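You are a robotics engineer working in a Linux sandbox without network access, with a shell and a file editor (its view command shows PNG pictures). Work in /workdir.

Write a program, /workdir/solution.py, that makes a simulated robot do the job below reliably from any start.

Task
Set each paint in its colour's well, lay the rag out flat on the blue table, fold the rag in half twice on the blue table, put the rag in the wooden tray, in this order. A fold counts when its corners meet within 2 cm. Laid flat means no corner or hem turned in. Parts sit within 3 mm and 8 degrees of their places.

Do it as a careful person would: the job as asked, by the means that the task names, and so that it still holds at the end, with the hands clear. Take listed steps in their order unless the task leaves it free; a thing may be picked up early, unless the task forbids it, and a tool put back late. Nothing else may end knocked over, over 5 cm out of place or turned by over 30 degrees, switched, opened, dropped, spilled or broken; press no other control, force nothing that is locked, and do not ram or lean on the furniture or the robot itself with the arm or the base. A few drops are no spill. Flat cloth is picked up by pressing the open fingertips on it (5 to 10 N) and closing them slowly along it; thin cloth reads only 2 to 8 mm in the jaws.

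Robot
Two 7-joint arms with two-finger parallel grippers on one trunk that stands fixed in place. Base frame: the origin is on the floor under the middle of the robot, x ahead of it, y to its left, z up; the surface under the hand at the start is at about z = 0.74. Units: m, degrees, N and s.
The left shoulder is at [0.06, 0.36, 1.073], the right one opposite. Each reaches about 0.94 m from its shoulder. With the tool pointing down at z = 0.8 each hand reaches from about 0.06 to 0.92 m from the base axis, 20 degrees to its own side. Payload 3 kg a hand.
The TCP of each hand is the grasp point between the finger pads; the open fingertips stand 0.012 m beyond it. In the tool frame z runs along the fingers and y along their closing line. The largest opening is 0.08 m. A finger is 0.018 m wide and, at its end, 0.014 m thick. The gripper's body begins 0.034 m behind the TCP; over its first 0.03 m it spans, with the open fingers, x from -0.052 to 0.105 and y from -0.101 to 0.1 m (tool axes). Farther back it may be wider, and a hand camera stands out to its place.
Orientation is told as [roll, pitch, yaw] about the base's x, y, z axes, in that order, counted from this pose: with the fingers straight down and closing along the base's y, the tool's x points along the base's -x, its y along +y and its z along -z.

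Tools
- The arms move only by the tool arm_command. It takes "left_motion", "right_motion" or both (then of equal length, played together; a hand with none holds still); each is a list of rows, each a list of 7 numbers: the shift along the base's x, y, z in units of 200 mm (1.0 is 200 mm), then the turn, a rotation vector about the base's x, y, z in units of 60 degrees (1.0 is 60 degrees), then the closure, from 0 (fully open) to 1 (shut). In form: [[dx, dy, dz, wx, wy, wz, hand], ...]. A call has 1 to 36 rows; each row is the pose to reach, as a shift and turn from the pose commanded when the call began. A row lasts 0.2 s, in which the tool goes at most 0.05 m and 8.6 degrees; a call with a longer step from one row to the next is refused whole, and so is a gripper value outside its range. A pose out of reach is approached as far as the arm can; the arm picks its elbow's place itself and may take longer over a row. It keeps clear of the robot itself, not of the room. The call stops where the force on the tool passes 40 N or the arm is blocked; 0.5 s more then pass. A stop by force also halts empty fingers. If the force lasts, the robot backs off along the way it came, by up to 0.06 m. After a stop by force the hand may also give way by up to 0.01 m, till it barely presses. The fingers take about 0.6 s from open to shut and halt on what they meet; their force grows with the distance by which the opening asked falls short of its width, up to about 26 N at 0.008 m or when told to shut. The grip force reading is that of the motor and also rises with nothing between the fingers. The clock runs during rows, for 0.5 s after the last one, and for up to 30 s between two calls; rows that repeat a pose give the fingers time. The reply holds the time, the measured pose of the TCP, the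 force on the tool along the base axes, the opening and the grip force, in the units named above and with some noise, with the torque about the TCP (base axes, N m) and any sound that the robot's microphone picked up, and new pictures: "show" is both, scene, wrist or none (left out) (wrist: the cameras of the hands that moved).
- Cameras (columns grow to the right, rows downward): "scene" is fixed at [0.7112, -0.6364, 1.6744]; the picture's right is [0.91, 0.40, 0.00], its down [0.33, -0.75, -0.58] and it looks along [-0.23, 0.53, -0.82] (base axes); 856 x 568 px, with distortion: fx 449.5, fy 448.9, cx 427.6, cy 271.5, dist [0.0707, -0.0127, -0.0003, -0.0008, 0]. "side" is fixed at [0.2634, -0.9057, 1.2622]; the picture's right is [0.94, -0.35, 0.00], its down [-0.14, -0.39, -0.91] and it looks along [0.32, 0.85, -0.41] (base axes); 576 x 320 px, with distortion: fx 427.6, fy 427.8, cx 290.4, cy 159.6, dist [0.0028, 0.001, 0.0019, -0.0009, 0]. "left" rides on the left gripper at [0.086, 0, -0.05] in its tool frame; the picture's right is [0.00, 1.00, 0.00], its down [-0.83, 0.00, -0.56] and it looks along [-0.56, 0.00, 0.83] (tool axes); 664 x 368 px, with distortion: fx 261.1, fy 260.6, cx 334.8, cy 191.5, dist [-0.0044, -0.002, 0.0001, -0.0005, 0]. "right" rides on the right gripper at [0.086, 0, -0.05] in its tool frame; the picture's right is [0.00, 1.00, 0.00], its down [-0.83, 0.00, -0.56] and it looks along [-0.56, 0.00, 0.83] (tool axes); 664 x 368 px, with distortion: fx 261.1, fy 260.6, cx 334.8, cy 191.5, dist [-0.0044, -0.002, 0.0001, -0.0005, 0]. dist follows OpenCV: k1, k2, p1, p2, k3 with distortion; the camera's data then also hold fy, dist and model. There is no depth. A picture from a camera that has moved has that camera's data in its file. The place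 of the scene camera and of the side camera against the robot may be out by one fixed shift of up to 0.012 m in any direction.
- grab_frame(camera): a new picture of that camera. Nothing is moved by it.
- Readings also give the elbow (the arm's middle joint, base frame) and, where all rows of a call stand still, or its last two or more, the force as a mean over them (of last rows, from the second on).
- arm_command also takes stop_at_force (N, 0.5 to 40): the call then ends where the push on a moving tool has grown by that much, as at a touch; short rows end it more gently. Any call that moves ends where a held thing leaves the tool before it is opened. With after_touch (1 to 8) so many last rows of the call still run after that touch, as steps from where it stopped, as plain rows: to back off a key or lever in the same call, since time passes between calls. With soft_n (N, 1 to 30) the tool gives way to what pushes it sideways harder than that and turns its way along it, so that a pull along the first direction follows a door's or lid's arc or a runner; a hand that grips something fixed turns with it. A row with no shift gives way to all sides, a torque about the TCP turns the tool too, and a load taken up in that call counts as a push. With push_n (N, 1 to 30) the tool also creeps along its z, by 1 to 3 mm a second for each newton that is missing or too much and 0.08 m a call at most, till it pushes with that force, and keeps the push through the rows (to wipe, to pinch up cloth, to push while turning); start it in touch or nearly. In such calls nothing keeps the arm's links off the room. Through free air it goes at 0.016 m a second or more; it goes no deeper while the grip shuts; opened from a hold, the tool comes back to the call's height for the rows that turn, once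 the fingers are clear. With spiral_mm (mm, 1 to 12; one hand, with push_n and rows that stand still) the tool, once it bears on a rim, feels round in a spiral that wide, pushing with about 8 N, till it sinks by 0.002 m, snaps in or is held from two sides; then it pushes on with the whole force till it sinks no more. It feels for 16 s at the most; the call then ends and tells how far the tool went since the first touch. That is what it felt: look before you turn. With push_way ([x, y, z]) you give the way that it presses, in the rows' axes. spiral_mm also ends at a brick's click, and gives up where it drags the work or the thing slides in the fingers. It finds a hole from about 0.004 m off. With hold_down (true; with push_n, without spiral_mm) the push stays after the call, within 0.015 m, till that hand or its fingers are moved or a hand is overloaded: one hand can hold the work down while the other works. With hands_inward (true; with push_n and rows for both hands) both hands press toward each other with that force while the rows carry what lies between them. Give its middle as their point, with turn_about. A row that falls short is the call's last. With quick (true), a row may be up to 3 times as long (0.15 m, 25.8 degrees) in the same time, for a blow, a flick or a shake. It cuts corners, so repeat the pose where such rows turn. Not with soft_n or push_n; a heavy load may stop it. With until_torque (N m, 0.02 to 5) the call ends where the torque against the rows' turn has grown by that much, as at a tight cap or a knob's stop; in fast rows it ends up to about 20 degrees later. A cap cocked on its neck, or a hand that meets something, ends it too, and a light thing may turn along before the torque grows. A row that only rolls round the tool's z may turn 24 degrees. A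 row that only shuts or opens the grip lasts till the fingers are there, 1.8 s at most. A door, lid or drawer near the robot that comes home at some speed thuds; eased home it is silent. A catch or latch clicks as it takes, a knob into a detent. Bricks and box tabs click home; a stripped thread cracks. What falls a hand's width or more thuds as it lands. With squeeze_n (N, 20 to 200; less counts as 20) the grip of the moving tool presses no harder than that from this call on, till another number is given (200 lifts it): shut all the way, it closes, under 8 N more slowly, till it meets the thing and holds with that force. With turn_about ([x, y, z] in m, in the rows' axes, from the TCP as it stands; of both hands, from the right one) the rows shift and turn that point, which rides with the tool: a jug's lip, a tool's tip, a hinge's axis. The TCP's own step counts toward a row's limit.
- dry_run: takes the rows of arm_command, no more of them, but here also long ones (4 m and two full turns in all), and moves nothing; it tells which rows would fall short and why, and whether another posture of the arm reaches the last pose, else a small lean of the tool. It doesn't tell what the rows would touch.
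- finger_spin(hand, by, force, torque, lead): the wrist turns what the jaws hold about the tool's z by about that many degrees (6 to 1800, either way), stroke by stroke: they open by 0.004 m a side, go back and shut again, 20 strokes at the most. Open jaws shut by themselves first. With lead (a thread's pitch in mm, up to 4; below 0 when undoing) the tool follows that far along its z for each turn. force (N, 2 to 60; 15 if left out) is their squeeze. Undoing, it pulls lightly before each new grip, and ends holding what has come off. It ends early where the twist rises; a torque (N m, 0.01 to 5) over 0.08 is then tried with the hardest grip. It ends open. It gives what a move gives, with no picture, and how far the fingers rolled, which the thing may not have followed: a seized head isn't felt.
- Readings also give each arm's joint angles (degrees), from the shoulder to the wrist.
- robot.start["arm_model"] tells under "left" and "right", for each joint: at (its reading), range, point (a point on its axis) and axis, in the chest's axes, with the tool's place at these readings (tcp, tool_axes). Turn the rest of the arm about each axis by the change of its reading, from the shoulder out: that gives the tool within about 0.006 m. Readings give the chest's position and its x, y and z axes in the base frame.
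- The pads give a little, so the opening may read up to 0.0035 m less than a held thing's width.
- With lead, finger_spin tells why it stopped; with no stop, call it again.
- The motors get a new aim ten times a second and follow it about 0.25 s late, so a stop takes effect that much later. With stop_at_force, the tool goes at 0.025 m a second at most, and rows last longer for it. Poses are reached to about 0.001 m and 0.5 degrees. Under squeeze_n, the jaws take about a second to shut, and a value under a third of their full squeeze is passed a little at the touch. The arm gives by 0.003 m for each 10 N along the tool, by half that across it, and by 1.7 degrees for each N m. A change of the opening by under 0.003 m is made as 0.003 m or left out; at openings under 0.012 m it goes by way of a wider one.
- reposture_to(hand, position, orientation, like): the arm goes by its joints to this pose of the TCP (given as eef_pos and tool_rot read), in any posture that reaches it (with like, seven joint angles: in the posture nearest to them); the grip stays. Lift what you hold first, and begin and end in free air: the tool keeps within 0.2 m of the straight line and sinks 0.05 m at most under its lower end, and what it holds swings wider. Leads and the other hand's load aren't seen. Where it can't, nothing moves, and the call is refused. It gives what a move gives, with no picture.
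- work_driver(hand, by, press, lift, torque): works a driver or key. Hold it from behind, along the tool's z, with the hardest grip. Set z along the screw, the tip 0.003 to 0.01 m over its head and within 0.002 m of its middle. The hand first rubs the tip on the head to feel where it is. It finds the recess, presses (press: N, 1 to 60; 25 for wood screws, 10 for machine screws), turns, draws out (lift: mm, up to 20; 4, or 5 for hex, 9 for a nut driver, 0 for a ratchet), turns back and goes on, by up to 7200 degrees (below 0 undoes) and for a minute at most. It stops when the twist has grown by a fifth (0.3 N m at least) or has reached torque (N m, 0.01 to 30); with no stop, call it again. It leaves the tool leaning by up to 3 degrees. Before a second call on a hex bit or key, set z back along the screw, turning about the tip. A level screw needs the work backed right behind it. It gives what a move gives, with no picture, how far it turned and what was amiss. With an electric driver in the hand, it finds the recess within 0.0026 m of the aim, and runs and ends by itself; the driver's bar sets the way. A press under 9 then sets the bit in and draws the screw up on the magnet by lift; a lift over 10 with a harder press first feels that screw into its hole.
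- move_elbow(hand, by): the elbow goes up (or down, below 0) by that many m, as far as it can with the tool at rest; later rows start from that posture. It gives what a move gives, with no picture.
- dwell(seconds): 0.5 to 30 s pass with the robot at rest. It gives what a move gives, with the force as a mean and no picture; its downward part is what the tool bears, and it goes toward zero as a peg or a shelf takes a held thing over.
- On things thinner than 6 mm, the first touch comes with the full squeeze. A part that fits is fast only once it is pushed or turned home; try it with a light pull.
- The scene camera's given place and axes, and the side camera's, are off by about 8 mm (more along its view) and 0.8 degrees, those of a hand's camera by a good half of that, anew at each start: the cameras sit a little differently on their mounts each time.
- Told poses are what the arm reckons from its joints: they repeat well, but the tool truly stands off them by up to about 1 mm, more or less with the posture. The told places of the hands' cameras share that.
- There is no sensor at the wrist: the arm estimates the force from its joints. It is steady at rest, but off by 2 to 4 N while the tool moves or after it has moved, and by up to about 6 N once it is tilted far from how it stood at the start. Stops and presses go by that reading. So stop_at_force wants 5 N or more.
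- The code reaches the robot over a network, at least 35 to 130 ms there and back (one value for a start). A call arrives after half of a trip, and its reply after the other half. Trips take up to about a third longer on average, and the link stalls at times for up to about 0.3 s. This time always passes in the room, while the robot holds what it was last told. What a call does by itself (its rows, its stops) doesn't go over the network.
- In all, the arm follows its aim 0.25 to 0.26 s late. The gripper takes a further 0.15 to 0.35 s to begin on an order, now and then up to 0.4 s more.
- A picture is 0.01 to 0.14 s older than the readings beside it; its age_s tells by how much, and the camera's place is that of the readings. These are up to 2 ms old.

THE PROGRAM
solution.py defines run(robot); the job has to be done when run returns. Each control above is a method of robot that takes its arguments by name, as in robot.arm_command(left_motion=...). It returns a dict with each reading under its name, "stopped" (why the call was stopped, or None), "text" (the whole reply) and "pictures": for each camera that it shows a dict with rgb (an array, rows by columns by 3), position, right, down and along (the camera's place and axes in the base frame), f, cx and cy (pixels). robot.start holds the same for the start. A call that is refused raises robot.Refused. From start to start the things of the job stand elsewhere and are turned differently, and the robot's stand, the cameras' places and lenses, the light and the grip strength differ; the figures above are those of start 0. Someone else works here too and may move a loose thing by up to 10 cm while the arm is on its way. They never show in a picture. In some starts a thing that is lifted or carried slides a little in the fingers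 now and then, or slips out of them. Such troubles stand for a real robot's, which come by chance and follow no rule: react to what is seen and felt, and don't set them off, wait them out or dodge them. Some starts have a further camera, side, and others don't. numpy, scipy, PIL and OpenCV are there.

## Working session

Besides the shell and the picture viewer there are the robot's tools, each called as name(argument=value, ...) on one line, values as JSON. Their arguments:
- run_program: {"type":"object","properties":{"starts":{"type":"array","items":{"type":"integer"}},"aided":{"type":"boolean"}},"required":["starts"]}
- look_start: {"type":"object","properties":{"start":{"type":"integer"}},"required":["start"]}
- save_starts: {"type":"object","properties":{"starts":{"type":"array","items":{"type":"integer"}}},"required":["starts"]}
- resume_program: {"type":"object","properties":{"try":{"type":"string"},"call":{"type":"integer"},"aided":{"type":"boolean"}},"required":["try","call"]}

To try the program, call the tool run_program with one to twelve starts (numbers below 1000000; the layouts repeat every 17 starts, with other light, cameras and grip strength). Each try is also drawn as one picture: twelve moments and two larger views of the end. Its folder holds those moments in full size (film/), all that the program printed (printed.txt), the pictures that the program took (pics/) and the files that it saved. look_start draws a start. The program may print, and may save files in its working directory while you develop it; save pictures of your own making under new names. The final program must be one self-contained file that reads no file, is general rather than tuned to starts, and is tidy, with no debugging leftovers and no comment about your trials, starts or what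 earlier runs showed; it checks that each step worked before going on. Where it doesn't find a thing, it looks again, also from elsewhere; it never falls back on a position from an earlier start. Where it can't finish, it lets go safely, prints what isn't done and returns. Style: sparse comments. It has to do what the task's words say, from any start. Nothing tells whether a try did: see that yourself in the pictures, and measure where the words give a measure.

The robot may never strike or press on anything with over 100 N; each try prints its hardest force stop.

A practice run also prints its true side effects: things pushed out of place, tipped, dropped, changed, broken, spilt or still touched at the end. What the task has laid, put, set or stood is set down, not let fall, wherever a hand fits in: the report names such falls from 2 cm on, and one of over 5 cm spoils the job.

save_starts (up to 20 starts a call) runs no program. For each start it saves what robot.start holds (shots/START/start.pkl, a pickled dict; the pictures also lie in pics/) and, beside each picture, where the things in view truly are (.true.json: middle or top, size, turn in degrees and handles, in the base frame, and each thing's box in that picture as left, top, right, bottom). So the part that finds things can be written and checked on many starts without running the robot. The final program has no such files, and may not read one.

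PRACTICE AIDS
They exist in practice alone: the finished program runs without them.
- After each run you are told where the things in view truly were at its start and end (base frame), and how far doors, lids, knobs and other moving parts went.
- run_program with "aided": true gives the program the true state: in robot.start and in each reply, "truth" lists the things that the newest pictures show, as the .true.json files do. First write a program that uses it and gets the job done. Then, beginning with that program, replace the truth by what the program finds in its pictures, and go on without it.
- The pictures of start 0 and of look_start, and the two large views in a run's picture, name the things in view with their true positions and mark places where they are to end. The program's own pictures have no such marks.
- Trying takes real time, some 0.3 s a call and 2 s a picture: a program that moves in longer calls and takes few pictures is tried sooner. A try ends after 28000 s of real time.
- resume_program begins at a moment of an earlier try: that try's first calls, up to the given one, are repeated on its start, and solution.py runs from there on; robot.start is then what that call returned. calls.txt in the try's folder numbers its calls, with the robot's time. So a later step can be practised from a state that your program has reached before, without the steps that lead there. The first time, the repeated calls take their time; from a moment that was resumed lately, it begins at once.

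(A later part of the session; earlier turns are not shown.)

```bash
cd /workdir && sed -n 500,1000p solution.py
```

```text
            share = chroma @ (tint / (tint @ tint))
            share /= np.maximum(cv2.dilate(cv2.medianBlur(share, 3), np.ones((7, 7), np.uint8)), 0.4)
            share *= cv2.dilate((labels == i).astype(np.uint8), np.ones((5, 5), np.uint8))
            for kind, (z, length, width) in PATCH.items():
                patch = Patch(view, share, centres[i], z)
                if patch.fullness > 0.95:
                    off = max(abs(patch.length - length) - slack * length, abs(patch.width - width) - slack * width)
                    if off < misfit.get((kind, colour), 0.002):
                        found[kind, colour], misfit[kind, colour] = patch, off
    return found


def fit_pan(patches):
    """Middle and axes of a paint's top face, from several views of it, and how far they disagree; x runs along it."""
    def misses(pose):
        axes, out = Rotation.from_euler('xyz', pose[3:6]).as_matrix(), []
        for patch, blur in zip(patches, pose[6:]):
            eye, rays = (patch.eye - pose[:3]) @ axes, patch.rays @ axes
            border = eye[:2] - rays[:, :2] * eye[2] / rays[:, 2:]
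            out += [(np.abs(border) - np.array(PATCH['pan'][1:]) / 2).max(1) - blur, [blur * 3]]
        return np.concatenate(out) / 0.0004
    guess = np.r_[patches[0].middle, PAN_TOP, 0, 0, np.radians(patches[0].angle), np.zeros(len(patches))]
    fit = least_squares(misses, guess, x_scale=np.repeat([0.001, 0.03, 0.001], [3, 3, len(patches)]), loss='soft_l1', max_nfev=40)
    return fit.x[:3], Rotation.from_euler('xyz', fit.x[3:6]).as_matrix(), 0.0004 * np.percentile(np.abs(fit.fun), 85)


def calibrate(views):
    """The error of a hand camera's mount that makes its views agree on the patches, and what is left."""
    found, sights = [find_patches(view, 0.15) for view in views], []
    for key in itertools.product(PATCH, COLOURS):
        spots, z = {i: f[key].middle for i, f in enumerate(found) if key in f}, PATCH[key[0]][0]
        near = {i: views[i].pixel(at(s, z)) for i, s in spots.items()
                if 2 * sum(np.linalg.norm(s - other) < 0.03 for other in spots.values()) > len(spots)}
        if len(near) > 1:
            sights.append((z, near))

    def misses(error):
        righted, out = [View(view.picture, error) for view in views], []
        for z, pixels in sights:
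            places = np.array([righted[i].ground(pixel, z) for i, pixel in pixels.items()])
            out += list((places - places.mean(0)).ravel() / 0.0003)
        return np.r_[out, error / np.repeat([0.008, 0.012], 3)]
    fit = least_squares(misses, np.zeros(6), x_scale=0.005, loss='soft_l1')
    fit = least_squares(misses, fit.x, x_scale=0.005, loss='cauchy', f_scale=2)
    return fit.x, 0.0003 * np.percentile(np.abs(fit.fun), 90) if len(fit.fun) > 50 else np.inf


WELL_OFFSET = 0.0386
PAN_SIZE = np.array([0.044, 0.028])
TRAY_FLOOR = 0.004
PAN_CARRY_Z = 0.787
LOWEST_TIP = 0.7512
HAND_CORNERS = np.array([(x, y, -0.034) for x in (-0.052, 0.105) for y in (-0.101, 0.101)])
FINGER_END = make_grid(np.array([0, 0.007]), (0.009, 0.007), 0.002).reshape(-1, 2)
SEARCH_SPOTS = np.array([[0.57, 0.45], [0.70, 0.60], [0.45, 0.35], [0.70, 0.20], [0.45, 0.70], [0.57, 0.0]])


def easy_yaw(hand, spot, angle):
    """Of the two yaws along a line, the one that leaves the wrist more room."""
    return free_yaw(hand, spot) + wrap(angle - free_yaw(hand, spot), 180)


def level(spot, angle, z=PAN_TOP):
    """The pose of a paint that stands level."""
    return at(spot, z), Rotation.from_euler('z', angle, degrees=True).as_matrix()


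def bare_spot(view, near):
    """The nearest spot of the table with room round it."""
    plan = Plan(view, TABLE_Z)
    room = cv2.distanceTransform(plan.table.astype(np.uint8), cv2.DIST_L2, 3) * CELL
    distance, reach = (np.linalg.norm(plan.grid - spot, axis=-1) for spot in (near, SHOULDER['left'][:2]))
    cost = distance + 20 * (np.maximum(0.048 - room, 0) + np.maximum(np.abs(reach - 0.53) - 0.2, 0))
    return plan.grid.reshape(-1, 2)[cost.argmin()]


def swatch_spots(patches):
    return {c: patches['swatch', c].middle for c in COLOURS if ('swatch', c) in patches}


def whole_row(patches):
    """Whether all swatches are in view, evenly spaced along a line."""
    spots = np.array(list(swatch_spots(patches).values()))
    if len(spots) < len(COLOURS):
        return False
    along, across = frame(rectangle(spots)[1]) @ spots.T
    return max(np.ptp(np.diff(np.sort(along))), np.ptp(across)) < 0.003


class Palette:
    """The row of swatches; the wells lie to the left of its bearing."""

    def __init__(self, view, patches):
        spots = np.array(list(swatch_spots(patches).values()))
        self.middle, self.angle = rectangle(spots)[:2]
        white = [view.plan(make_grid(self.middle + side * 0.04 * way(self.angle + 90), (0.1, 0.024), 0.002, self.angle),
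                           TABLE_Z)[0].min(-1).mean() for side in (1, -1)]
        self.angle += 180 * (white[1] > white[0])
        self.along = dict(zip(COLOURS, (spots - self.middle) @ way(self.angle)))

    def swatch(self, colour):
        return self.middle + self.along[colour] * way(self.angle)

    def well(self, colour):
        return self.swatch(colour) + WELL_OFFSET * way(self.angle + 90)

    def border(self):
        return self.middle + [(0.116, 0.073), (0.116, -0.019), (-0.116, -0.019), (-0.116, 0.073)] @ frame(self.angle)

    def seats(self, colour, pose):
        """Whether a paint in this pose sits down in its well."""
        top, axes = pose
        return (np.linalg.norm(top[:2] - self.well(colour)) < 0.0025 and top[2] < PAN_TOP + 0.0027
                and abs(wrap(bearing(axes[:, 1]) - self.angle, 180)) < 5)

    def confirmed(self, patches):
        return any(np.linalg.norm(spot - self.swatch(c)) < 0.003 for c, spot in swatch_spots(patches).items())

    def update(self, patches, lone=False):
        """Keeps a known place unless most swatches are in view or it has clearly moved; False if too few agree."""
        spots = swatch_spots(patches)
        if len(spots) < 4 and self.confirmed(patches):
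            return True
        seen = list({c for a, b in itertools.combinations(spots, 2) for c in (a, b)
                     if abs(np.linalg.norm(spots[a] - spots[b]) - abs(self.along[a] - self.along[b])) < 0.002})
        if seen:
            along = np.array([self.along[c] for c in seen])
            self.angle = bearing((along - along.mean()) @ [spots[c] for c in seen])
        elif lone and len(spots) == 1:
            seen = list(spots)
            self.angle += wrap(patches['swatch', seen[0]].angle - self.angle, 180)
        else:
            return False
        self.middle = np.mean([spots[c] - self.along[c] * way(self.angle) for c in seen], 0)
        return True


class Grip:
    """A hold on a paint, by its ends or by its sides; shift moves it off the middle of those faces."""

    def __init__(self, pose, turn, shift, margin, pitch):
        self.turn, self.shift, self.pitch = turn, shift, pitch
        self.by_ends = turn % 180 != 0
        self.width = PAN_SIZE[0 if self.by_ends else 1]
        self.opening = self.width + margin
        self.height = 0.0057 + 0.00015 * abs(pitch)
        self.kind = self.by_ends, shift * way(turn).sum().round(), margin
        # A fingertip below the grey tray's rim might clamp the tray to the paint.
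        self.height += np.clip(LOWEST_TIP - self.fingertips(pose)[:, 2].min(), 0, 0.0033)

    def hand(self, pose):
        """The hand's pose for a pose of the paint."""
        top, axes = pose
        return top + axes @ at(self.shift * way(self.turn), self.height), axes @ facing(self.turn, self.pitch)

    def possible(self, pose):
        point, axes = self.hand(pose)
        return (stretch('left', point - [0, 0, 0.004], axes) < FULL_STRETCH
                and (point + HAND_CORNERS @ axes.T)[:, 2].min() > PAN_TOP + 0.006)

    def wrist_room(self, pose):
        point, axes = self.hand(pose)
        return yaw_margin('left', point, bearing(-axes[:, 0]))

    def fingertips(self, pose):
        point, axes = self.hand(pose)
        ends = np.vstack([(FINGER_END + [0, self.opening / 2]) * side for side in (1, -1)])
        return point + ends @ axes[:, :2].T + FINGERTIP * axes[:, 2]

    def intrusion(self, pose, others):
        """How far the open fingers come too low, or too near to other paints."""
        tips = self.fingertips(pose)
        room = min([(np.abs((tips[:, :2] - p.middle) @ frame(p.angle).T) - PAN_SIZE / 2).max(1).min() for p in others], default=1)
        return max(0.003 - room, 0) + max(LOWEST_TIP - tips[:, 2].min(), 0)


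class Painter:
    """Sets the paints in their wells with the left hand."""

    def __init__(self, rig):
        self.rig = rig
        self.palette = None
        self.pans = {}
        self.failed = {c: [] for c in COLOURS}

    def note(self, view):
        patches = find_patches(view, 0.05)
        self.pans.update({c: patches['pan', c] for c in COLOURS if ('pan', c) in patches})
        if self.palette:
            self.palette.update(patches)
        return patches

    def calibrate(self):
        rig = self.rig
        for spot in SEARCH_SPOTS:
            view = rig.look('left', spot, 0.45, 0, 8)
            patches = find_patches(view, 0.15)
            if len(patches) < 2:
                continue
            middle = np.mean([p.middle for p in patches.values()], 0)
            views = [view, rig.look('left', middle, 0.28, 60)]
            patches.update(find_patches(views[-1], 0.15))
            groups = [[p.middle for k, p in patches.items() if k[0] == kind] for kind in PATCH]
            if not all(groups):
                continue
            pans, swatches = (np.mean(g, 0) for g in groups)
            views += [rig.look('left', *where) for where in (
                (swatches, 0.17, 0), (pans, 0.13, 0, 34), ((pans + swatches) / 2, 0.26, -90))]
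            error, left = calibrate(views)
            if left > 0.0008:
                continue
            rig.camera_error['left'] = error
            for view in (View(v.picture, error) for v in views[1:]):
                patches = self.note(view)
                if whole_row(patches):
                    self.palette = Palette(view, patches)
            if self.palette:
                return
        raise Trouble("the paints and the palette weren't found")

    def search(self, key, spot):
        """Looks for a patch, first round where it was last seen."""
        views = [(spot, 0.28, 0, 10), (self.palette.middle, 0.28, -90), (spot, 0.3, -70)]
        for where in views + [(s, 0.4, 0) for s in SEARCH_SPOTS]:
            view = self.rig.look('left', *where)
            if key in self.note(view) or (key[0] == 'pan' and self.sight(view, key[1], spot)):
                return
        raise Trouble(f"the {key[1]} {key[0]} wasn't found")

    def sight(self, view, colour, spot):
        """A paint near a spot; it may lean or lie on something."""
        patch = find_patches(view, 0.3).get(('pan', colour))
        if patch and np.linalg.norm(patch.middle - spot) < 0.14:
            self.pans[colour] = patch
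            return patch
        return None

    def find_well(self, colour):
        for _ in range(4):
            spot = self.palette.middle
            patches = self.note(self.rig.look('left', spot, 0.18, easy_yaw('left', spot, self.palette.angle + 90)))
            if len(swatch_spots(patches)) < 3:
                self.search(('swatch', colour), spot)
            elif np.linalg.norm(self.palette.middle - spot) < 0.02:
                return

    def plan(self, colour, pose):
        """The plainest grip that keeps clear of the other paints, and the paint's bearing when it is set down."""
        others, options = [p for c, p in self.pans.items() if c != colour], []
        angle = bearing(pose[1][:, 0])
        wells = [(self.palette.well(colour), self.palette.angle + turn) for turn in (90, -90)]
        for turn, shift, margin in itertools.product((90, -90, 0, 180), (0, 0.009, -0.009), (0.018, 0.007)):
            for spot, end in wells if turn % 180 else [(pose[0], angle)]:
                poses = pose, level(spot, end)
                grips = (Grip(pose, turn, shift, margin, pitch) for pitch in sorted(range(-14, 30, 2), key=abs))
                grip = next((g for g in grips if all(map(g.possible, poses))), None)
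                if grip:
                    room = min(map(grip.wrist_room, poses))
                    cost = (20 * abs(grip.pitch) + 0.2 * abs(wrap(end - angle)) - min(room, 90) + 2000 * (room < 8)
                            + 200 * bool(shift) + 300 * (margin < 0.01) + 700 * (not grip.by_ends)
                            + sum(600 * (g.by_ends == grip.by_ends) + 400 * (g.kind == grip.kind) for g in self.failed[colour])
                            + 7e5 * grip.intrusion(pose, others))
                    options.append((cost, grip, end))
        if not options:
            raise Trouble(f'the {colour} paint or its well is out of reach')
        return min(options, key=lambda option: option[0])[1:]

    def hover(self, colour, turn):
        """The hand's pose above a paint, were it level."""
        pose = level(self.pans[colour].middle, self.pans[colour].angle)
        point, axes = self.plan(colour, pose)[0].hand(pose)
        return at(point, 0.79 + 0.015 * bool(turn)), facing(bearing(-axes[:, 0]) + turn) if turn else axes

    def locate(self, colour):
        """The paint's pose, from a view from above and one from where the grip begins."""
        rig = self.rig
        for turn in (0, 0, 70, -70, 140, -140):
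            aim = self.pans[colour].middle
            view = rig.look('left', aim, 0.17, bearing(-self.hover(colour, turn)[1][:, 0]), opening=0.062)
            self.note(view)
            first = self.sight(view, colour, aim)
            if not first:
                self.search(('pan', colour), aim)
            elif np.linalg.norm(first.middle - aim) < 0.03:
                rig.travel('left', *self.hover(colour, turn), over=0.79)
                second = find_patches(rig.view('left'), 0.3).get(('pan', colour))
                if second:
                    top, axes, misfit = fit_pan([first, second])
                    if misfit < 0.0007 and np.linalg.norm(top[:2] - first.middle) < 0.008 and top[2] > PAN_TOP - 0.007:
                        upright = axes[2, 2] > np.cos(np.radians(4.5))
                        return view, (level(top, bearing(axes[:, 0]), top[2]) if upright else (top, axes))
        raise Trouble(f"the {colour} paint wasn't seen clearly")

    def take(self, grip, pose):
        """Where something stops the fingers a little short, the grip is that much shallower."""
        rig, (point, axes), up = self.rig, grip.hand(pose), pose[1][:, 2]
        rig.travel('left', point + 0.026 * up, axes, grip.opening, over=0.79)
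        rig.move(left=(point, axes, None), stop_at_force=8)
        short = (rig.place('left') - point) @ up
        if short < 0.004:
            grip.height += short
            rig.grip(['left'], grip.width + 0.003)
            rig.grip(['left'], grip.width - 0.014, rest=2, squeeze_n=26)
            if self.holds(grip):
                return True
        self.let_go(grip)
        return False

    def holds(self, grip):
        return abs(self.rig.gap('left') - grip.width) < 0.004

    def let_go(self, grip):
        rig = self.rig
        rig.grip(['left'], min(grip.opening, grip.width + 0.012), rest=1)
        rig.move(left=(rig.place('left') - 0.036 * rig.axes('left')[:, 2], None, None))

    def carry(self, colour, grip, pose):
        """Takes the paint over a place, low, so that it has no way to fall; False if it has slipped out."""
        rig, start, (point, axes) = self.rig, self.rig.place('left'), grip.hand(pose)
        if start[2] < PAN_CARRY_Z - 0.002:
            rig.move(left=(at(start, max(PAN_CARRY_Z, start[2] + 0.018)), None, None), step=0.015)
        if self.holds(grip):
            rig.move(left=(at(point, PAN_CARRY_Z), axes, None), step=0.02, rest=1)
        if not self.holds(grip):
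            self.pans[colour].middle = (0.8 * rig.place('left') + 0.2 * start)[:2]
            return False
        self.pans[colour].middle, self.pans[colour].angle = pose[0][:2], bearing(pose[1][:, 0])
        return True

    def set_down(self, colour, grip, pose):
        if self.carry(colour, grip, pose):
            self.rig.move(left=(*grip.hand(pose), None), stop_at_force=6)

    def put(self, colour, grip, source, angle):
        """Presses the paint home in its well; it goes back if the palette is no longer there."""
        rig, palette = self.rig, self.palette
        for tries_left in (3, 2, 1, 0):
            angle += wrap(palette.angle + 90 - angle, 180)
            pose = level(palette.well(colour), angle)
            if not self.carry(colour, grip, pose):
                return False
            patches = find_patches(rig.view('left'))
            if palette.confirmed(patches):
                break
            if not (tries_left and palette.update(patches, lone=True)):
                self.set_down(colour, grip, source)
                return False
        point, axes = grip.hand(pose)
        rig.move(left=(point - [0, 0, 0.001], axes, None), stop_at_force=6)
        for feel in ({}, {'spiral_mm': 2}):
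            if rig.place('left')[2] > point[2] + 0.0025 and self.holds(grip):
                rig.grip(['left'], None, rest=4, push_n=9, push_way=DOWN, **feel)
        return self.holds(grip)

    def set_paint(self, colour):
        """A paint whose ends are barred is first moved by its sides to where they are free."""
        for _ in range(7):
            self.find_well(colour)
            if colour not in self.pans:
                self.search(('pan', colour), self.palette.middle)
            view, pose = self.locate(colour)
            if self.palette.seats(colour, pose):
                return
            grip, angle = self.plan(colour, pose)
            if not self.take(grip, pose):
                self.failed[colour].append(grip)
                continue
            self.failed[colour].clear()
            done = grip.by_ends and self.put(colour, grip, pose, angle)
            if not grip.by_ends:
                self.set_down(colour, grip, level(bare_spot(view, pose[0][:2]), angle, PAN_TOP - TRAY_FLOOR))
            self.let_go(grip)
            if done:
                return

    def unset(self):
        """The colours that don't sit down in their wells, as views from several sides tell."""
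        palette, sights, seated = self.palette, {c: [] for c in COLOURS}, {}
        self.find_well('red')
        middle = palette.middle + 0.025 * way(palette.angle + 90)
        for side, forward, turn in ((0.075, 0, 90), (-0.075, 0, 90), (0, 30, 90), (0, 25, 0), (0, -15, 90)):
            yaw = easy_yaw('left', middle, palette.angle + turn)
            view = self.rig.look('left', middle + side * way(yaw + 90), 0.19, yaw, forward)
            for (kind, c), patch in self.note(view).items():
                if kind == 'pan' and c not in seated:
                    sights[c].append(patch)
                    if np.linalg.norm(patch.eye - sights[c][0].eye) > 0.09:
                        seated[c] = palette.seats(c, fit_pan(sights[c])[:2])
            if len(seated) == len(COLOURS):
                break
        return [c for c in COLOURS if not seated.get(c)]

    def set_all(self):
        self.calibrate()
        todo = list(COLOURS)
        for _ in range(4):
            for colour in todo:
                self.set_paint(colour)
            todo = self.unset()
            if not todo:
                return
        raise Trouble('not in their wells: ' + ', '.join(todo))


RIM_GRIP = (0.116, 0.766)
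TRAY_SPOTS = np.array([[0.58, -0.1], [0.58, -0.4], [0.75, -0.2], [0.45, -0.2], [0.58, 0.1]])
RAG_SPOTS = np.array([[0.58, 0.1], [0.72, 0.15], [0.45, 0.1], [0.58, -0.15], [0.58, 0.35]])
LEANING_REACH = 0.845
GRIP_SPOT = np.array([0.008, 0.756])
CRAMPED_EDGE = 0.28
CORNER_OVERHANG = 0.031
# Where the held hem is aimed, counted from the far one, in the first and the second fold.
ALLOWANCES = ((-0.002, 0.0022), (-0.0018, -0.0058))
CRAMPED_ALLOWANCES = ((0.003, 0.0015), (0.0, -0.0068))
LEFT_INSETS = (0.035, 0.06, 0.045)
SCOOP_POSTURE = [30, 15, 15, 130, -140, 25, 70]
SCOOP_SWINGS = (42, 38, 34, 30, 27, 24, 22, 20, 19, 18, 17, 15)


def closing(side, angle=0.0, pitch=0.0, swing=0.0):
    """Axes that close along a bearing, with the camera on its 'left' or 'right' side."""
    return tipped(facing(angle - 90 * SIDE[side], pitch), angle, swing)


def by_tip(tip, axes, opening=None):
    return tip - FINGERTIP * axes[:, 2], axes, opening


def upright_reach(hand, spot):
    return stretch(hand, at(spot, 0.75), closing(hand)) < FULL_STRETCH - 0.004


def nearer_hand(spot):
    return 'left' if spot[1] > 0 else 'right'


def beyond_reach(spot):
    """How far a spot lies past what either hand can touch when it leans."""
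    return max(np.linalg.norm(spot - SHOULDER[nearer_hand(spot)][:2]) - LEANING_REACH, 0)


class Tray:
    """The wooden tray, slid by its rim with the right hand; angle is the bearing of that rim."""

    def __init__(self, rig):
        self.rig = rig
        self.middle = TRAY_SPOTS[0]
        self.angle = -90.0
        self.home = None
        self.find()

    def find(self):
        self.rig.stand_aside('left')
        for spot in [self.middle, *TRAY_SPOTS]:
            for _ in range(2):
                view = self.rig.look('right', spot, 0.4, 0)
                found = Plan(view, RIM_Z).tray()
                if not found:
                    break
                self.middle = found[0]
                self.angle += wrap(found[1] - self.angle, 90)
                if np.linalg.norm(self.middle - spot) < 0.08:
                    return view
                spot = self.middle
        raise Trouble("the wooden tray wasn't found")

    def hand_pose(self, middle, angle, rise=0.0):
        return at(middle + RIM_GRIP[0] * way(angle), RIM_GRIP[1] + rise), facing(angle + 90), None

    def slide(self, goal, angle):
        rig = self.rig
        for _ in range(5):
            self.find()
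            if np.linalg.norm(self.middle - goal) < 0.02 and abs(self.angle - angle) < 8:
                return
            rig.travel('right', *self.hand_pose(self.middle, self.angle, 0.034)[:2], 0.04)
            if rig.move(right=self.hand_pose(self.middle, self.angle), stop_at_force=8):
                rig.grip(['right'], 0, rest=2, squeeze_n=60)
                if rig.gap('right') > 0.001:
                    self.home = self.home or (self.middle, self.angle)
                    rig.move(right=self.hand_pose(goal, angle, 0.001), step=0.025, rest=1)
                    self.middle, self.angle = goal, angle
            rig.grip(['right'], 0.035, rest=1)
            rig.shift(['right'], [0, 0, 0.08])
        raise Trouble("the wooden tray couldn't be slid")


class Folder:
    """Lays the rag flat, folds it twice and puts it in the tray.

    Hems are slid over the table's near edge, where the fingers can take all layers by their faces.
    """

    def __init__(self, rig):
        self.rig = rig
        self.palette = self.tray = self.rag = self.edge = self.end = self.lane = None
        self.overhang, self.allowances = 0.023, ALLOWANCES

    def make_room(self):
        """Finds the table's near edge and a lane to work in, and slides the tray to the table's right end."""
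        rig = self.rig
```

```bash
cd /workdir && sed -n 1000,1485p solution.py
```

```text
        rig = self.rig
        self.tray = Tray(rig)
        self.end = end = self.table_limit('right', 1, [(self.tray.middle[0], y) for y in (-0.42, -0.65, -0.2)], 0.4)
        rig.stand_aside('right')
        self.lane = max(min(np.clip(0, end + 0.48, end + 0.58), self.palette.border()[:, 1].min() - 0.2), end + 0.46)
        self.edge = self.table_limit('left', 0, [(x, self.lane) for x in (0.42, 0.28, 0.6)], 0.4)
        self.edge = self.table_limit('left', 0, [(self.edge + d, self.lane) for d in (0, 0.04)], 0.2)
        x = max(self.edge + 0.21, 0.5)
        if self.edge < CRAMPED_EDGE:
            # Close to the robot's body the fingers come in steeply, and a drooping hem would buckle on them.
            x, self.overhang, self.allowances = self.edge + 0.42, 0.018, CRAMPED_ALLOWANCES
        self.tray.slide(np.array([x, end + 0.14]), -90.0)

    def table_limit(self, hand, axis, spots, height):
        for spot in spots:
            limit = Plan(self.rig.look(hand, np.array(spot), height, 0), TABLE_Z).table_limit(axis)
            if limit is not None and abs(limit - spot[axis]) < 0.7 * height:
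                return limit
        raise Trouble("the table's edge wasn't found")

    def look(self, spot=None, height=0.46):
        """The outline of the part of the rag that lies on the table."""
        for spot in [self.rag.middle if spot is None else spot, *RAG_SPOTS]:
            for _ in range(3):
                hand = 'left' if spot[1] > self.lane - 0.25 else 'right'
                self.rig.stand_aside(OTHER[hand])
                plan = Plan(self.rig.look(hand, spot, height, 0), RAG_Z)
                mask = plan.rag([self.palette.border()])
                if not mask.any():
                    break
                self.rag = plan.outline(mask)
                if self.rag:
                    return self.rag
                spot, height = plan.grid[mask].mean(0) + [0.02, 0], min(height + 0.06, 0.56)
        raise Trouble("the rag wasn't found")

    def touch(self, hand, point, axes):
        """Lowers the fingertips until they feel the table."""
        for _ in range(3):
            self.rig.move(**{hand: (point - [0, 0, 0.008], axes, None)}, stop_at_force=6)
            if self.rig.place(hand)[2] < point[2] + 0.009 + 0.02 * np.linalg.norm(axes[:2, 2]):
                return
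        raise Trouble('the fingertips met something above the table')

    def stand(self, left, right, opening, push, angle=0.0):
        """Sets the fingertips of both hands on the cloth."""
        rig, poses = self.rig, {}
        if left[1] - right[1] < 0.17:
            raise Trouble('the rag is too bunched up for two hands')
        for hand, spot in zip(HANDS, (left, right)):
            # Near the body an upright hand would be in line with its forearm, where the wrist jerks.
            axes = closing(hand, angle, 0, np.interp(spot[0], (0.35, 0.45), (-14, 0)))
            out = 0.006 * unit(spot - SHOULDER[hand][:2])
            poses[hand] = by_tip(at(spot, 0.741), within_reach(hand, at(spot + out, 0.745), axes))[:2]
            if rig.place(hand)[2] < 0.84:
                rig.move(**{hand: (at(rig.place(hand), 0.86), None, None)})
        rig.move(**{h: (at(p[:2] + 0.03 * SIDE[h] * way(angle + 90), 0.86), a, opening) for h, (p, a) in poses.items()})
        for hand in HANDS:
            rig.raise_elbow(hand)
        rig.move(**{h: [(at(p, z), a, opening) for z in (0.81, 0.775)] for h, (p, a) in poses.items()}, rest=1)
        for hand in HANDS:
            self.touch(hand, *poses[hand])
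        rig.shift(HANDS, [1e-5, 0, 0], rest=1, push_n=push, push_way=DOWN)

    def drag(self, starts, ends):
        """Slides two spots of the cloth along the table under shut fingertips."""
        rig = self.rig
        self.stand(*starts, 0.0, 4)
        goals = {h: (rig.place(h) + at(b - a, 0), None, None) for h, a, b in zip(HANDS, starts, ends)}
        rig.move(**goals, step=0.015, count=4, rest=2, push_n=4, push_way=DOWN)
        rig.shift(HANDS, [0, 0, 0.06], step=0.02)

    def push(self, start, end, axes, opening, turn=0.0, hand='right', spread=0.0):
        """Slides, turns or spreads the cloth under the fingertips of one hand."""
        rig = self.rig
        rig.stand_aside(OTHER[hand])
        point = by_tip(at(start, 0.741), axes)[0]
        rig.travel(hand, at(point, 0.785), axes, opening)
        self.touch(hand, point, axes)
        turned = Rotation.from_euler('z', turn, degrees=True).as_matrix() @ axes
        goal = rig.place(hand) + at(end - start, -0.0005)
        rig.move(**{hand: (goal, turned, opening + spread)}, step=0.012, count=3, rest=1, push_n=4, push_way=DOWN)
        rig.shift([hand], [0, 0, 0.06], step=0.02)

    def pull(self, start, end):
        """Draws one spot of the cloth along with the nearer hand."""
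        def farther(hand):
            return max((p - SHOULDER[hand][:2] for p in (start, end)), key=np.linalg.norm)
        hand = min(HANDS, key=lambda h: np.linalg.norm(farther(h)))
        out = farther(hand)
        spot = SHOULDER[hand][:2] + out + 0.012 * unit(out)
        self.push(start, end, within_reach(hand, at(spot, 0.745), facing(bearing(out) - 60 * SIDE[hand])), 0.0, 0, hand)

    def draw_on_table(self):
        """Draws the rag off the near edge and into the lane."""
        rag = self.look(self.rag.middle if self.rag else RAG_SPOTS[0])
        for _ in range(3):
            shift = np.array([0.08 * (rag.points[:, 0].min() < self.edge + 0.004), max(self.lane - 0.05 - rag.middle[1], 0)])
            if shift.max() < 0.07:
                return
            self.pull(rag.middle, rag.middle + shift)
            rag = self.look(rag.middle + shift)

    def draw_near(self):
        """Brings the far corners within reach of the upright hands."""
        for _ in range(6):
            for hand, toward, inset in (('right', -110, (-0.03, 0.02)), ('left', 180, (-0.07, -0.025))):
                corner = self.rag.corner(45 * SIDE[hand])
                grip = corner - [0.018, 0.012 * SIDE[hand]]
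                far = next((d for d in np.arange(0, 0.25, 0.005) if upright_reach(hand, grip + d * way(toward))), 0.25)
                if far:
                    spot = min(np.linspace(corner + inset, self.rag.middle, 10), key=beyond_reach)
                    shift = (far + 0.015) * way(toward)
                    self.pull(spot, spot + np.maximum(shift, [self.edge + 0.07 - self.rag.middle[0], -1]))
                    self.look()
                    break
            else:
                return
        raise Trouble("the rag couldn't be brought within reach")

    def let_go(self):
        """Opens the hands and lifts them clear."""
        self.rig.grip(HANDS, 0.044, count=2, rest=1)
        self.rig.shift(HANDS, [0, 0, 0.07], step=0.02)

    def carry_hem(self, stations, **options):
        """Moves both hands through (middle, bearing, width, height)."""
        return self.rig.move(**{h: [(at(middle + SIDE[h] * width / 2 * way(angle + 90), z), closing(h, angle), None)
                                    for middle, angle, width, z in stations] for h in HANDS}, **options)

    def shake_out(self):
        """Hangs the rag up by its far corners and lays it down from the near hem on."""
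        rig = self.rig
        left, right = self.rag.corner(45), self.rag.corner(-45)
        angle = bearing(left - right) - 90
        left, right = left + [-0.018, -0.012] @ frame(angle), right + [-0.018, 0.012] @ frame(angle)
        self.stand(left, right, 0.044, 7, angle)
        rig.shift(HANDS, [1e-5, 0, 0], 0.013, count=6, push_n=7)
        rig.grip(HANDS, 0, rest=2, push_n=7, squeeze_n=26)
        if rig.holds(HANDS):
            hem = np.array([max(np.clip(self.edge + 0.08, 0.4, 0.535), self.edge + 0.035), self.lane])
            width = RAG_SIZE - 0.026
            start = np.r_[(left + right) / 2, angle, np.linalg.norm(left - right)]
            stations = []
            for share, back, z in ((0, 0.005, 0.79), (0.1, 0.05, 0.92), (0.4, 0.06, 1.052), (1, 0, 1.072)):
                now = start + share * (np.r_[hem - [0.03, 0], 0, width] - start)
                stations.append((now[:2] - back * way(now[2]), now[2], now[3], z))
            self.carry_hem(stations, step=0.03, rest=3)
            self.carry_hem([(hem + [x, 0], 0, width, z) for x, z in (
                (-0.02, 1.052), (0.06, 0.952), (0.2, 0.83), (0.26, 0.78), (0.295, 0.759))], step=0.025, rest=1)
            self.rag.middle = hem + [RAG_SIZE / 2, 0]
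        self.let_go()

    def spread(self):
        """Tows a side hem to its place in the lane, which opens the pleats, then draws the corners to theirs."""
        x = np.clip(0.5, self.edge + 0.025, self.edge + 0.07)
        middle = np.array([x + RAG_SIZE / 2, self.lane])
        for side in (-1, 1):
            across = self.rag.points[np.abs(self.rag.points[:, 0] - self.rag.middle[0]) < 0.004]
            spot, goal = extreme(across, 90 * side) - [0, 0.025 * side], middle + [0, 0.135 * side]
            if side * (goal[1] - spot[1]) > 0.04:
                self.pull(spot, goal)
                self.look(middle + [0.02, 0])
        for corners, outward in (([0, 1], [[-1, 1], [-1, -1]]), ([3, 2], [[1, 1], [1, -1]])):
            spots = self.rag.corners()[corners] - 0.02 * np.array(outward)
            self.drag(spots, middle + (RAG_SIZE / 2 - 0.02) * np.array(outward))
            self.look(middle)

    def drag_hem(self, x, inset):
        """Draws the near hem straight and square to a line."""
        near = self.rag.corners()[:2]
        half = min(np.linalg.norm(near[0] - near[1]) + 0.008, RAG_SIZE - 0.001) / 2
        insets = np.array([[inset, -0.018], [inset, 0.018]])
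        y = self.rag.corners()[:, 1].mean()
        self.drag(near + insets, [[x, y + half], [x, y - half]] + insets)
        self.rag.middle = np.array([x + RAG_SIZE / 2, y])

    def smooth(self, corners, diagonal):
        """Draws two opposite corners apart."""
        ends = self.rag.corners()[corners]
        apart = np.outer([1, -1], unit(ends[0] - ends[1]))
        gain = np.clip(diagonal - np.linalg.norm(ends[0] - ends[1]), 0.004, 0.04)
        self.drag(ends - 0.02 * apart, ends + (gain / 2 - 0.02) * apart)

    def flaw(self):
        """A spot just inside a turned-in corner or a tuck in a hem, and the bearing out from it."""
        for out in self.rag.heading(0) + np.array([45, -45, 135, -135]):
            width, spot = self.rag.tip(out)
            if width > 0.021:
                return spot - (0.018 + width / 2) * way(out), out
        depth, spot, angle = self.rag.dent()
        out = self.rag.heading(angle) + 90 * np.sign((spot - self.rag.middle) @ way(angle + 90))
        return (spot - 0.025 * way(out), out) if depth > 0.0035 else None

    def iron(self):
        """Sweeps flaws out with one fingertip while the other, a little lower, pins the cloth."""
        for _ in range(3):
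            flaw = self.flaw()
            if not flaw:
                return
            start, out = flaw
            end, hand = start + 0.031 * way(out), nearer_hand(start)
            axes = within_reach(hand, at(end + 0.01 * unit(end), 0.745), tipped(closing(hand, wrap(out, 180)), out, 2))
            self.push(start, end, axes, 0.0, 0, hand, 0.056)
            self.look()

    def lies_flat(self, slack):
        """Whether the outline is a full square, with no corner or hem missing."""
        corners = self.rag.corners()
        sides = np.roll(corners, -1, 0) - corners
        lengths = np.linalg.norm(sides, axis=1)
        inside = [(self.rag.points - c) @ way(bearing(side) + 90) for c, side in zip(corners, sides)]
        return (np.abs(lengths - RAG_SIZE).max() < slack and np.min(inside, 0).max() < slack
                and self.rag.area > RAG_SIZE * (RAG_SIZE - slack))

    def lay_flat(self, folded):
        """Spreads the rag on the table; where layers lie on each other, it is hung up first."""
        self.draw_on_table()
        for attempt in range(5):
            if attempt == 3 or ((folded or attempt) and not self.lies_flat(0.04)):
                self.draw_near()
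                self.shake_out()
                self.draw_on_table()
            self.spread()
            if self.lies_flat(0.04):
                self.drag_hem(max(self.rag.corners()[:2, 0].mean() - 0.05, self.edge + 0.018), 0.03)
                for corners, diagonal in (([3, 1], 0.456), ([0, 2], 0.448)):
                    self.look()
                    self.smooth(corners, diagonal)
                self.look()
                self.iron()
                if self.lies_flat(0.014):
                    return
        raise Trouble("the rag doesn't lie flat")

    def in_reach(self, poses):
        motion = {h + '_motion': self.rig.motion(h, [p[h] for p in poses]) for h in poses[0]}
        return 'short' not in self.rig.robot.dry_run(**motion)['text']

    def follow(self, poses, **options):
        return self.rig.move(**{h: [p[h] for p in poses] for h in poses[0]}, **options)

    def scoop(self, spots, overhangs, thickness, least_gap, pitch=0.0, angle=0.0):
        """Takes the overhanging cloth by its faces, at spots on the table's edge; angle points into the table."""
        rig = self.rig

        def pose(hand, x, z, opening, swing, apart=0.0):
            """Places the lower fingertip; x counts from the table's edge and z from its top."""
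            x, z = (x, z) + opening / 2 * way(swing)
            return by_tip(at(spots[hand] + [x, SIDE[hand] * apart] @ frame(angle), TABLE_Z + z),
                          closing('left' if angle else hand, angle, pitch, swing), opening)

        def stroke(hand, low):
            depth, high = min(0.032, 0.078 * np.sin(np.radians(low)) - thickness), min(45, low + 12)
            outside, last = -overhangs[hand] - 0.012, max(0.001, 0.019 - overhangs[hand])
            under = min(-0.008, (depth - 0.008) * np.tan(np.radians(low)) - overhangs[hand])
            top = 0.009 + 0.0004 * (45 - high)
            return [pose(hand, *station) for station in (
                (outside, 0.04, 0.078, low), (outside, -depth, 0.078, low), (under, -depth, 0.078, low),
                (under, -0.004, 0.078, 0.7 * low + 0.3 * high), (0.7 * under + 0.3 * last, 0.006, 0.078, 0.3 * low + 0.7 * high),
                (last, top, 0.078, high), (last, top, 0.02, high))]
        inside = 0.05 if angle else 0.57 - self.edge
        ready = {h: pose(h, inside, 0.14, 0.066, 45, 0.05) for h in spots}
        for hand in HANDS:
            rig.stand_aside(hand)
        self.follow([{h: pose(h, inside, 0.16, 0.066, 0, 0.05) for h in spots}])
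        if not all(rig.reposture(h, *ready[h][:2], ORDINARY_POSTURE if angle else SCOOP_POSTURE) for h in spots):
            rig.clear_away()
            return False
        # The nearer the edge is to the robot's body, the less the fingers can swing and the shallower they reach.
        for low in SCOOP_SWINGS:
            path = [dict(zip(spots, step)) for step in zip(*(stroke(h, low) for h in spots))]
            if self.in_reach([{h: (p - [0, 0, 0.003], a, o) for h, (p, a, o) in step.items()} for step in path]):
                break
        else:
            raise Trouble("the hands can't get under the table's edge")
        if (self.follow(path[:1]) and self.follow(path[1:3], step=0.018, rest=1)
                and self.follow(path[3:6], count=2) and self.follow(path[6:], count=11, rest=1)):
            rig.grip(spots, 0, rest=1, squeeze_n=26)
            if min(rig.gap(hand) for hand in spots) > least_gap:
                return True
            self.follow(path[:2:-1], count=4)
        self.follow([path[1], path[0], ready], step=0.02)
        rig.clear_away()
        return False

    def far_corner(self, hand, view, near):
        """Where a close view shows the far corner on a hand's side."""
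        plan = Plan(view, RAG_Z)
        points = plan.grid[opened(plan.pale, 5) & (np.abs(plan.grid - near).max(-1) < 0.03)]
        return extreme(points, 45 * SIDE[hand]) if len(points) > 200 else near

    def align_cameras(self):
        """Makes the right camera agree with the left one on the far right corner."""
        rig, corner = self.rig, self.rag.corner(-45)
        rig.stand_aside('left')
        view = rig.look('right', corner - [0.06, 0], 0.14, 90, 10)
        off = corner - self.far_corner('right', view, corner)
        if np.linalg.norm(off) < 0.015:
            rig.camera_error['right'][:3] += view.axes.T @ at(off, 0)

    def turn_over(self, overhangs, allowance, pitch, swing):
        """Lays the held hem on the far one; each hand with an overhang watches the far corner on its side."""
        rig = self.rig
        near = {h: self.rag.corner(135 * SIDE[h]) for h in overhangs}
        far = {h: self.rag.corner(45 * SIDE[h]) for h in overhangs}
        tips = {h: rig.place(h) + FINGERTIP * rig.axes(h)[:, 2] for h in HANDS}
        grips = {h: tip[1] for h, tip in tips.items()}
        # A grip that ended higher or farther out has less of the hem in the jaws.
        held = {h: overhangs[h] + (tips[h][::2] - [self.edge, 0] - GRIP_SPOT) @ [1, -1] for h in overhangs}
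        # A far hem that is out of reach is towed nearer by the held one.
        tow = np.clip(far['right'][0] - max(0.69, self.edge + 0.205), 0, 0.12)
        far = {h: corner - [0.8 * tow, 0] for h, corner in far.items()}

        def carry(xs, y, stations, step=0.02):
            poses = [{h: by_tip([xs.get(h, xs['right']) + x, grips[h] + y, TABLE_Z + z], closing(h, 0, pitch, lean))
                      for h in HANDS} for x, z, lean in stations]
            return self.follow(poses, step=step, rest=1) and rig.holds(HANDS)

        def target():
            return {h: far[h][0] - held[h] + allowance[0] for h in far}, allowance[1] + np.mean([far[h][1] - near[h][1] for h in far])
        if (carry({'right': self.edge}, 0, ((0.012 - 0.4 * tow, 0.052, 40), (0.06 - tow, 0.105, 22)))
                and carry(*target(), ((-0.176, 0.115, 10), (-0.116, 0.12, 0), (-0.061, 0.088, -18), (-0.034, 0.06, -swing)))):
            far = {h: self.far_corner(h, rig.view(h), corner) for h, corner in far.items()}
            self.rag.middle = far['right'] + [-0.08, (grips['left'] - grips['right']) / 2 + 0.02]
            if carry(*target(), ((-0.01, 0.036, -swing),), 0.012):
                rig.grip(HANDS, 0.04, count=2, rest=1)
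                rig.shift(HANDS, [0.018, 0, 0.005], step=0.01)
                rig.shift(HANDS, [0, 0, 0.07], step=0.02)
                return True
        carry({'right': self.edge}, 0, ((0.06, 0.105, 22), (0.005, 0.025, 30)))
        rig.clear_away()
        return False

    def measures(self, width, length):
        """Whether the outline has the size of the folded rag; the folds' bulges add to it."""
        excess = np.sort(self.rag.size(self.rag.heading(0))) - [width, length]
        return excess.min() > -0.02 and excess.max() < 0.028

    def overhangs(self, lengths):
        """How far each side of the cloth hangs over the near edge, told from its far corner."""
        return self.edge - (self.rag.corners()[[3, 2], 0] - lengths)

    def first_fold(self, left_inset):
        lengths = np.subtract(*self.rag.corners()[[[3, 2], [0, 1]], 0])
        self.drag_hem(self.edge - self.overhang, 0.05)
        for _ in range(3):
            corners, overhangs = self.look().corners(), self.overhangs(lengths)
            if np.abs(overhangs - self.overhang).max() < 0.35 * self.overhang:
                break
            spots = corners[:2] + [[0.05, -0.018], [0.05, 0.018]]
            self.drag(spots, spots + np.outer(np.clip(overhangs - self.overhang, -0.03, 0.03), [1, 0]))
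        else:
            return False
        self.align_cameras()
        spots = {'left': (self.edge, corners[0, 1] - left_inset), 'right': (self.edge, corners[1, 1] + 0.013)}
        overhangs = dict(zip(HANDS, overhangs))
        if not (self.scoop(spots, overhangs, 0.005, 0.001) and self.turn_over(overhangs, self.allowances[0], 0, 30)):
            return False
        self.look()
        return self.measures(RAG_SIZE / 2, RAG_SIZE)

    def second_fold(self):
        """Turns the strip end on, with its hems to the right, and folds it like the whole rag."""
        angle, middle = self.rag.heading(90), np.array([max(self.edge + 0.19, 0.5), self.lane])
        self.push(self.rag.middle, middle, facing(angle - 90), OPEN, -angle)
        for least_gap in (0.0022, 0.0022, 0.001):
            angle = self.look(middle).heading(0)
            if not self.measures(RAG_SIZE / 2, RAG_SIZE):
                break
            corners = self.rag.corners(angle)
            lengths, end = np.linalg.norm(corners[[3, 2]] - corners[:2], axis=1), corners[:2].mean(0)
            self.push(end + 0.06 * way(angle), np.array([self.edge - self.overhang + 0.06, self.lane]), facing(angle), OPEN, -angle)
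            y = self.look([self.edge + 0.14, self.lane]).corner(-135)[1]
            left, right = self.overhangs(lengths)
            spots = {'left': (self.edge, y + 0.135), 'right': (self.edge, y + 0.015)}
            if (abs(right - self.overhang) < 0.012
                    and self.scoop(spots, {'left': 0.7 * left + 0.3 * right, 'right': right}, 0.006, least_gap, -12)
                    and self.turn_over({'right': right}, self.allowances[1], -12, 24)):
                self.look(height=0.32)
                return self.measures(RAG_SIZE / 2, RAG_SIZE / 2)
            spot = self.look().middle + [0.07, 0]
            self.push(spot, spot + [0.045, 0], facing(0), OPEN)
        return False

    def pick_brink(self):
        """A spot on the table's edge where the fingers can reach deep, and the bearing from it into the table."""
        if self.edge >= CRAMPED_EDGE:
            return np.array([self.edge, self.lane - 0.05]), 0.0
        self.rig.stand_aside('left')
        x = self.edge + 0.14
        return np.array([x, self.table_limit('right', 1, [(x, self.end + d) for d in (0, 0.04)], 0.2)]), 90.0

    def take_square(self, brink, inward):
        """Turns the loose corners to a spot on the table's edge and takes them there."""
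        angle, middle = self.rag.heading(90) + 45, brink + 0.15 * way(inward)
        for _ in range(3):
            self.push(self.rag.middle, middle, facing(angle), 0.07, inward - angle)
            angle = self.look(middle, 0.32).heading(inward + 45) - 45
            if not self.measures(RAG_SIZE / 2, RAG_SIZE / 2):
                break
            spot = self.rag.corner(angle + 180) + 0.072 * way(angle)
            self.push(spot, brink + (0.072 - CORNER_OVERHANG) * way(inward), facing(angle), 0.06, inward - angle)
            self.tray.find()
            inside, along = frame(inward) @ (self.look(brink + 0.08 * way(inward), 0.32).points - brink).T
            cut = along[inside < inside.min() + 0.004]
            spot = brink + (cut.min() + cut.max()) / 2 * way(inward + 90)
            if np.ptp(cut) > 0.03 and self.scoop({'right': spot}, {'right': CORNER_OVERHANG - 0.004}, 0.009, 0.001, 0, inward):
                return True
            angle = self.look().heading(inward + 45) - 45
        return False

    def lay_in_tray(self, inward):
        """Hangs the folded rag from its corner and lays it along the tray's diagonal."""
        rig, angle, side = self.rig, 135 + self.tray.angle, 'left' if inward else 'right'
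        grip = rig.place('right')[:2]

        def carry(poses, step, rest=1):
            return rig.move(right=poses, step=step, rest=rest) and rig.holds(['right'])

        def over_tray(*stations):
            return [(at(self.tray.middle + x * way(angle), z), closing(side, angle, 0, lean), None) for x, z, lean in stations]
        lift = [(at(grip + x * way(inward), z), closing(side, inward, 0, lean), None)
                for x, z, lean in ((0.005, 0.815, 45), (0.04, 0.915, 22), (0.12, 1.025, 0))]
        if carry(lift, 0.02) and carry(over_tray((0.11, 1.005, 0)), 0.025, 2):
            rig.raise_elbow('right')
            carry(over_tray((0.11, 0.957, 5), (0.04, 0.921, 20), (-0.03, 0.855, 27), (-0.08, 0.792, 27)), 0.015)
            rig.grip(['right'], 0.04, count=2, rest=1)
            rig.shift(['right'], at(-0.018 * way(angle), 0.006), step=0.01)
            rig.shift(['right'], [0, 0, 0.08], step=0.02)
            return True
        rig.clear_away()
        return False

    def in_tray(self):
        plan = Plan(self.tray.find(), 0.748)
        self.rag = plan.outline(plan.rag_on_wood())
        return bool(self.rag and self.measures(RAG_SIZE / 2, RAG_SIZE / 2)
                    and np.abs((self.rag.points - self.tray.middle) @ frame(self.tray.angle).T).max() < TRAY_SIZE / 2)

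    def fold_and_stow(self, palette, done):
        """Begins again from the flat rag when a fold fails; done lists the steps that hold."""
        self.palette = palette
        self.make_room()
        for attempt, left_inset in enumerate(LEFT_INSETS):
            del done[1:]
            self.lay_flat(folded=attempt > 0)
            done.append(STEPS[1])
            if self.first_fold(left_inset) and self.second_fold():
                done.append(STEPS[2])
                brink, inward = self.pick_brink()
                if self.take_square(brink, inward) and self.lay_in_tray(inward):
                    break
        else:
            raise Trouble("the rag didn't come through the folds and the carrying")
        if not self.in_tray():
            raise Trouble("the rag doesn't lie folded inside the tray")
        done.append(STEPS[3])


STEPS = ('set the paints in their wells', 'lay the rag flat', 'fold the rag twice', 'put the rag in the wooden tray')


def attempt(rig, work):
    try:
        work()
    except (Trouble, rig.robot.Refused) as trouble:
        print('Stopped:', trouble)
        rig.clear_away()
        return False
    return True


def run(robot):
    rig, done = Rig(robot), []
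    painter, folder = Painter(rig), Folder(rig)
    rig.stand_aside('right')
    if attempt(rig, painter.set_all):
        done.append(STEPS[0])
        attempt(rig, lambda: folder.fold_and_stow(painter.palette, done))
    if folder.tray and folder.tray.home and not attempt(rig, lambda: folder.tray.slide(*folder.tray.home)):
        print("Not done: the wooden tray isn't back in its place")
    for hand in HANDS:
        rig.stand_aside(hand)
    missing = [step for step in STEPS if step not in done]
    print('Not done: ' + ', '.join(missing) if missing else 'Done')
```

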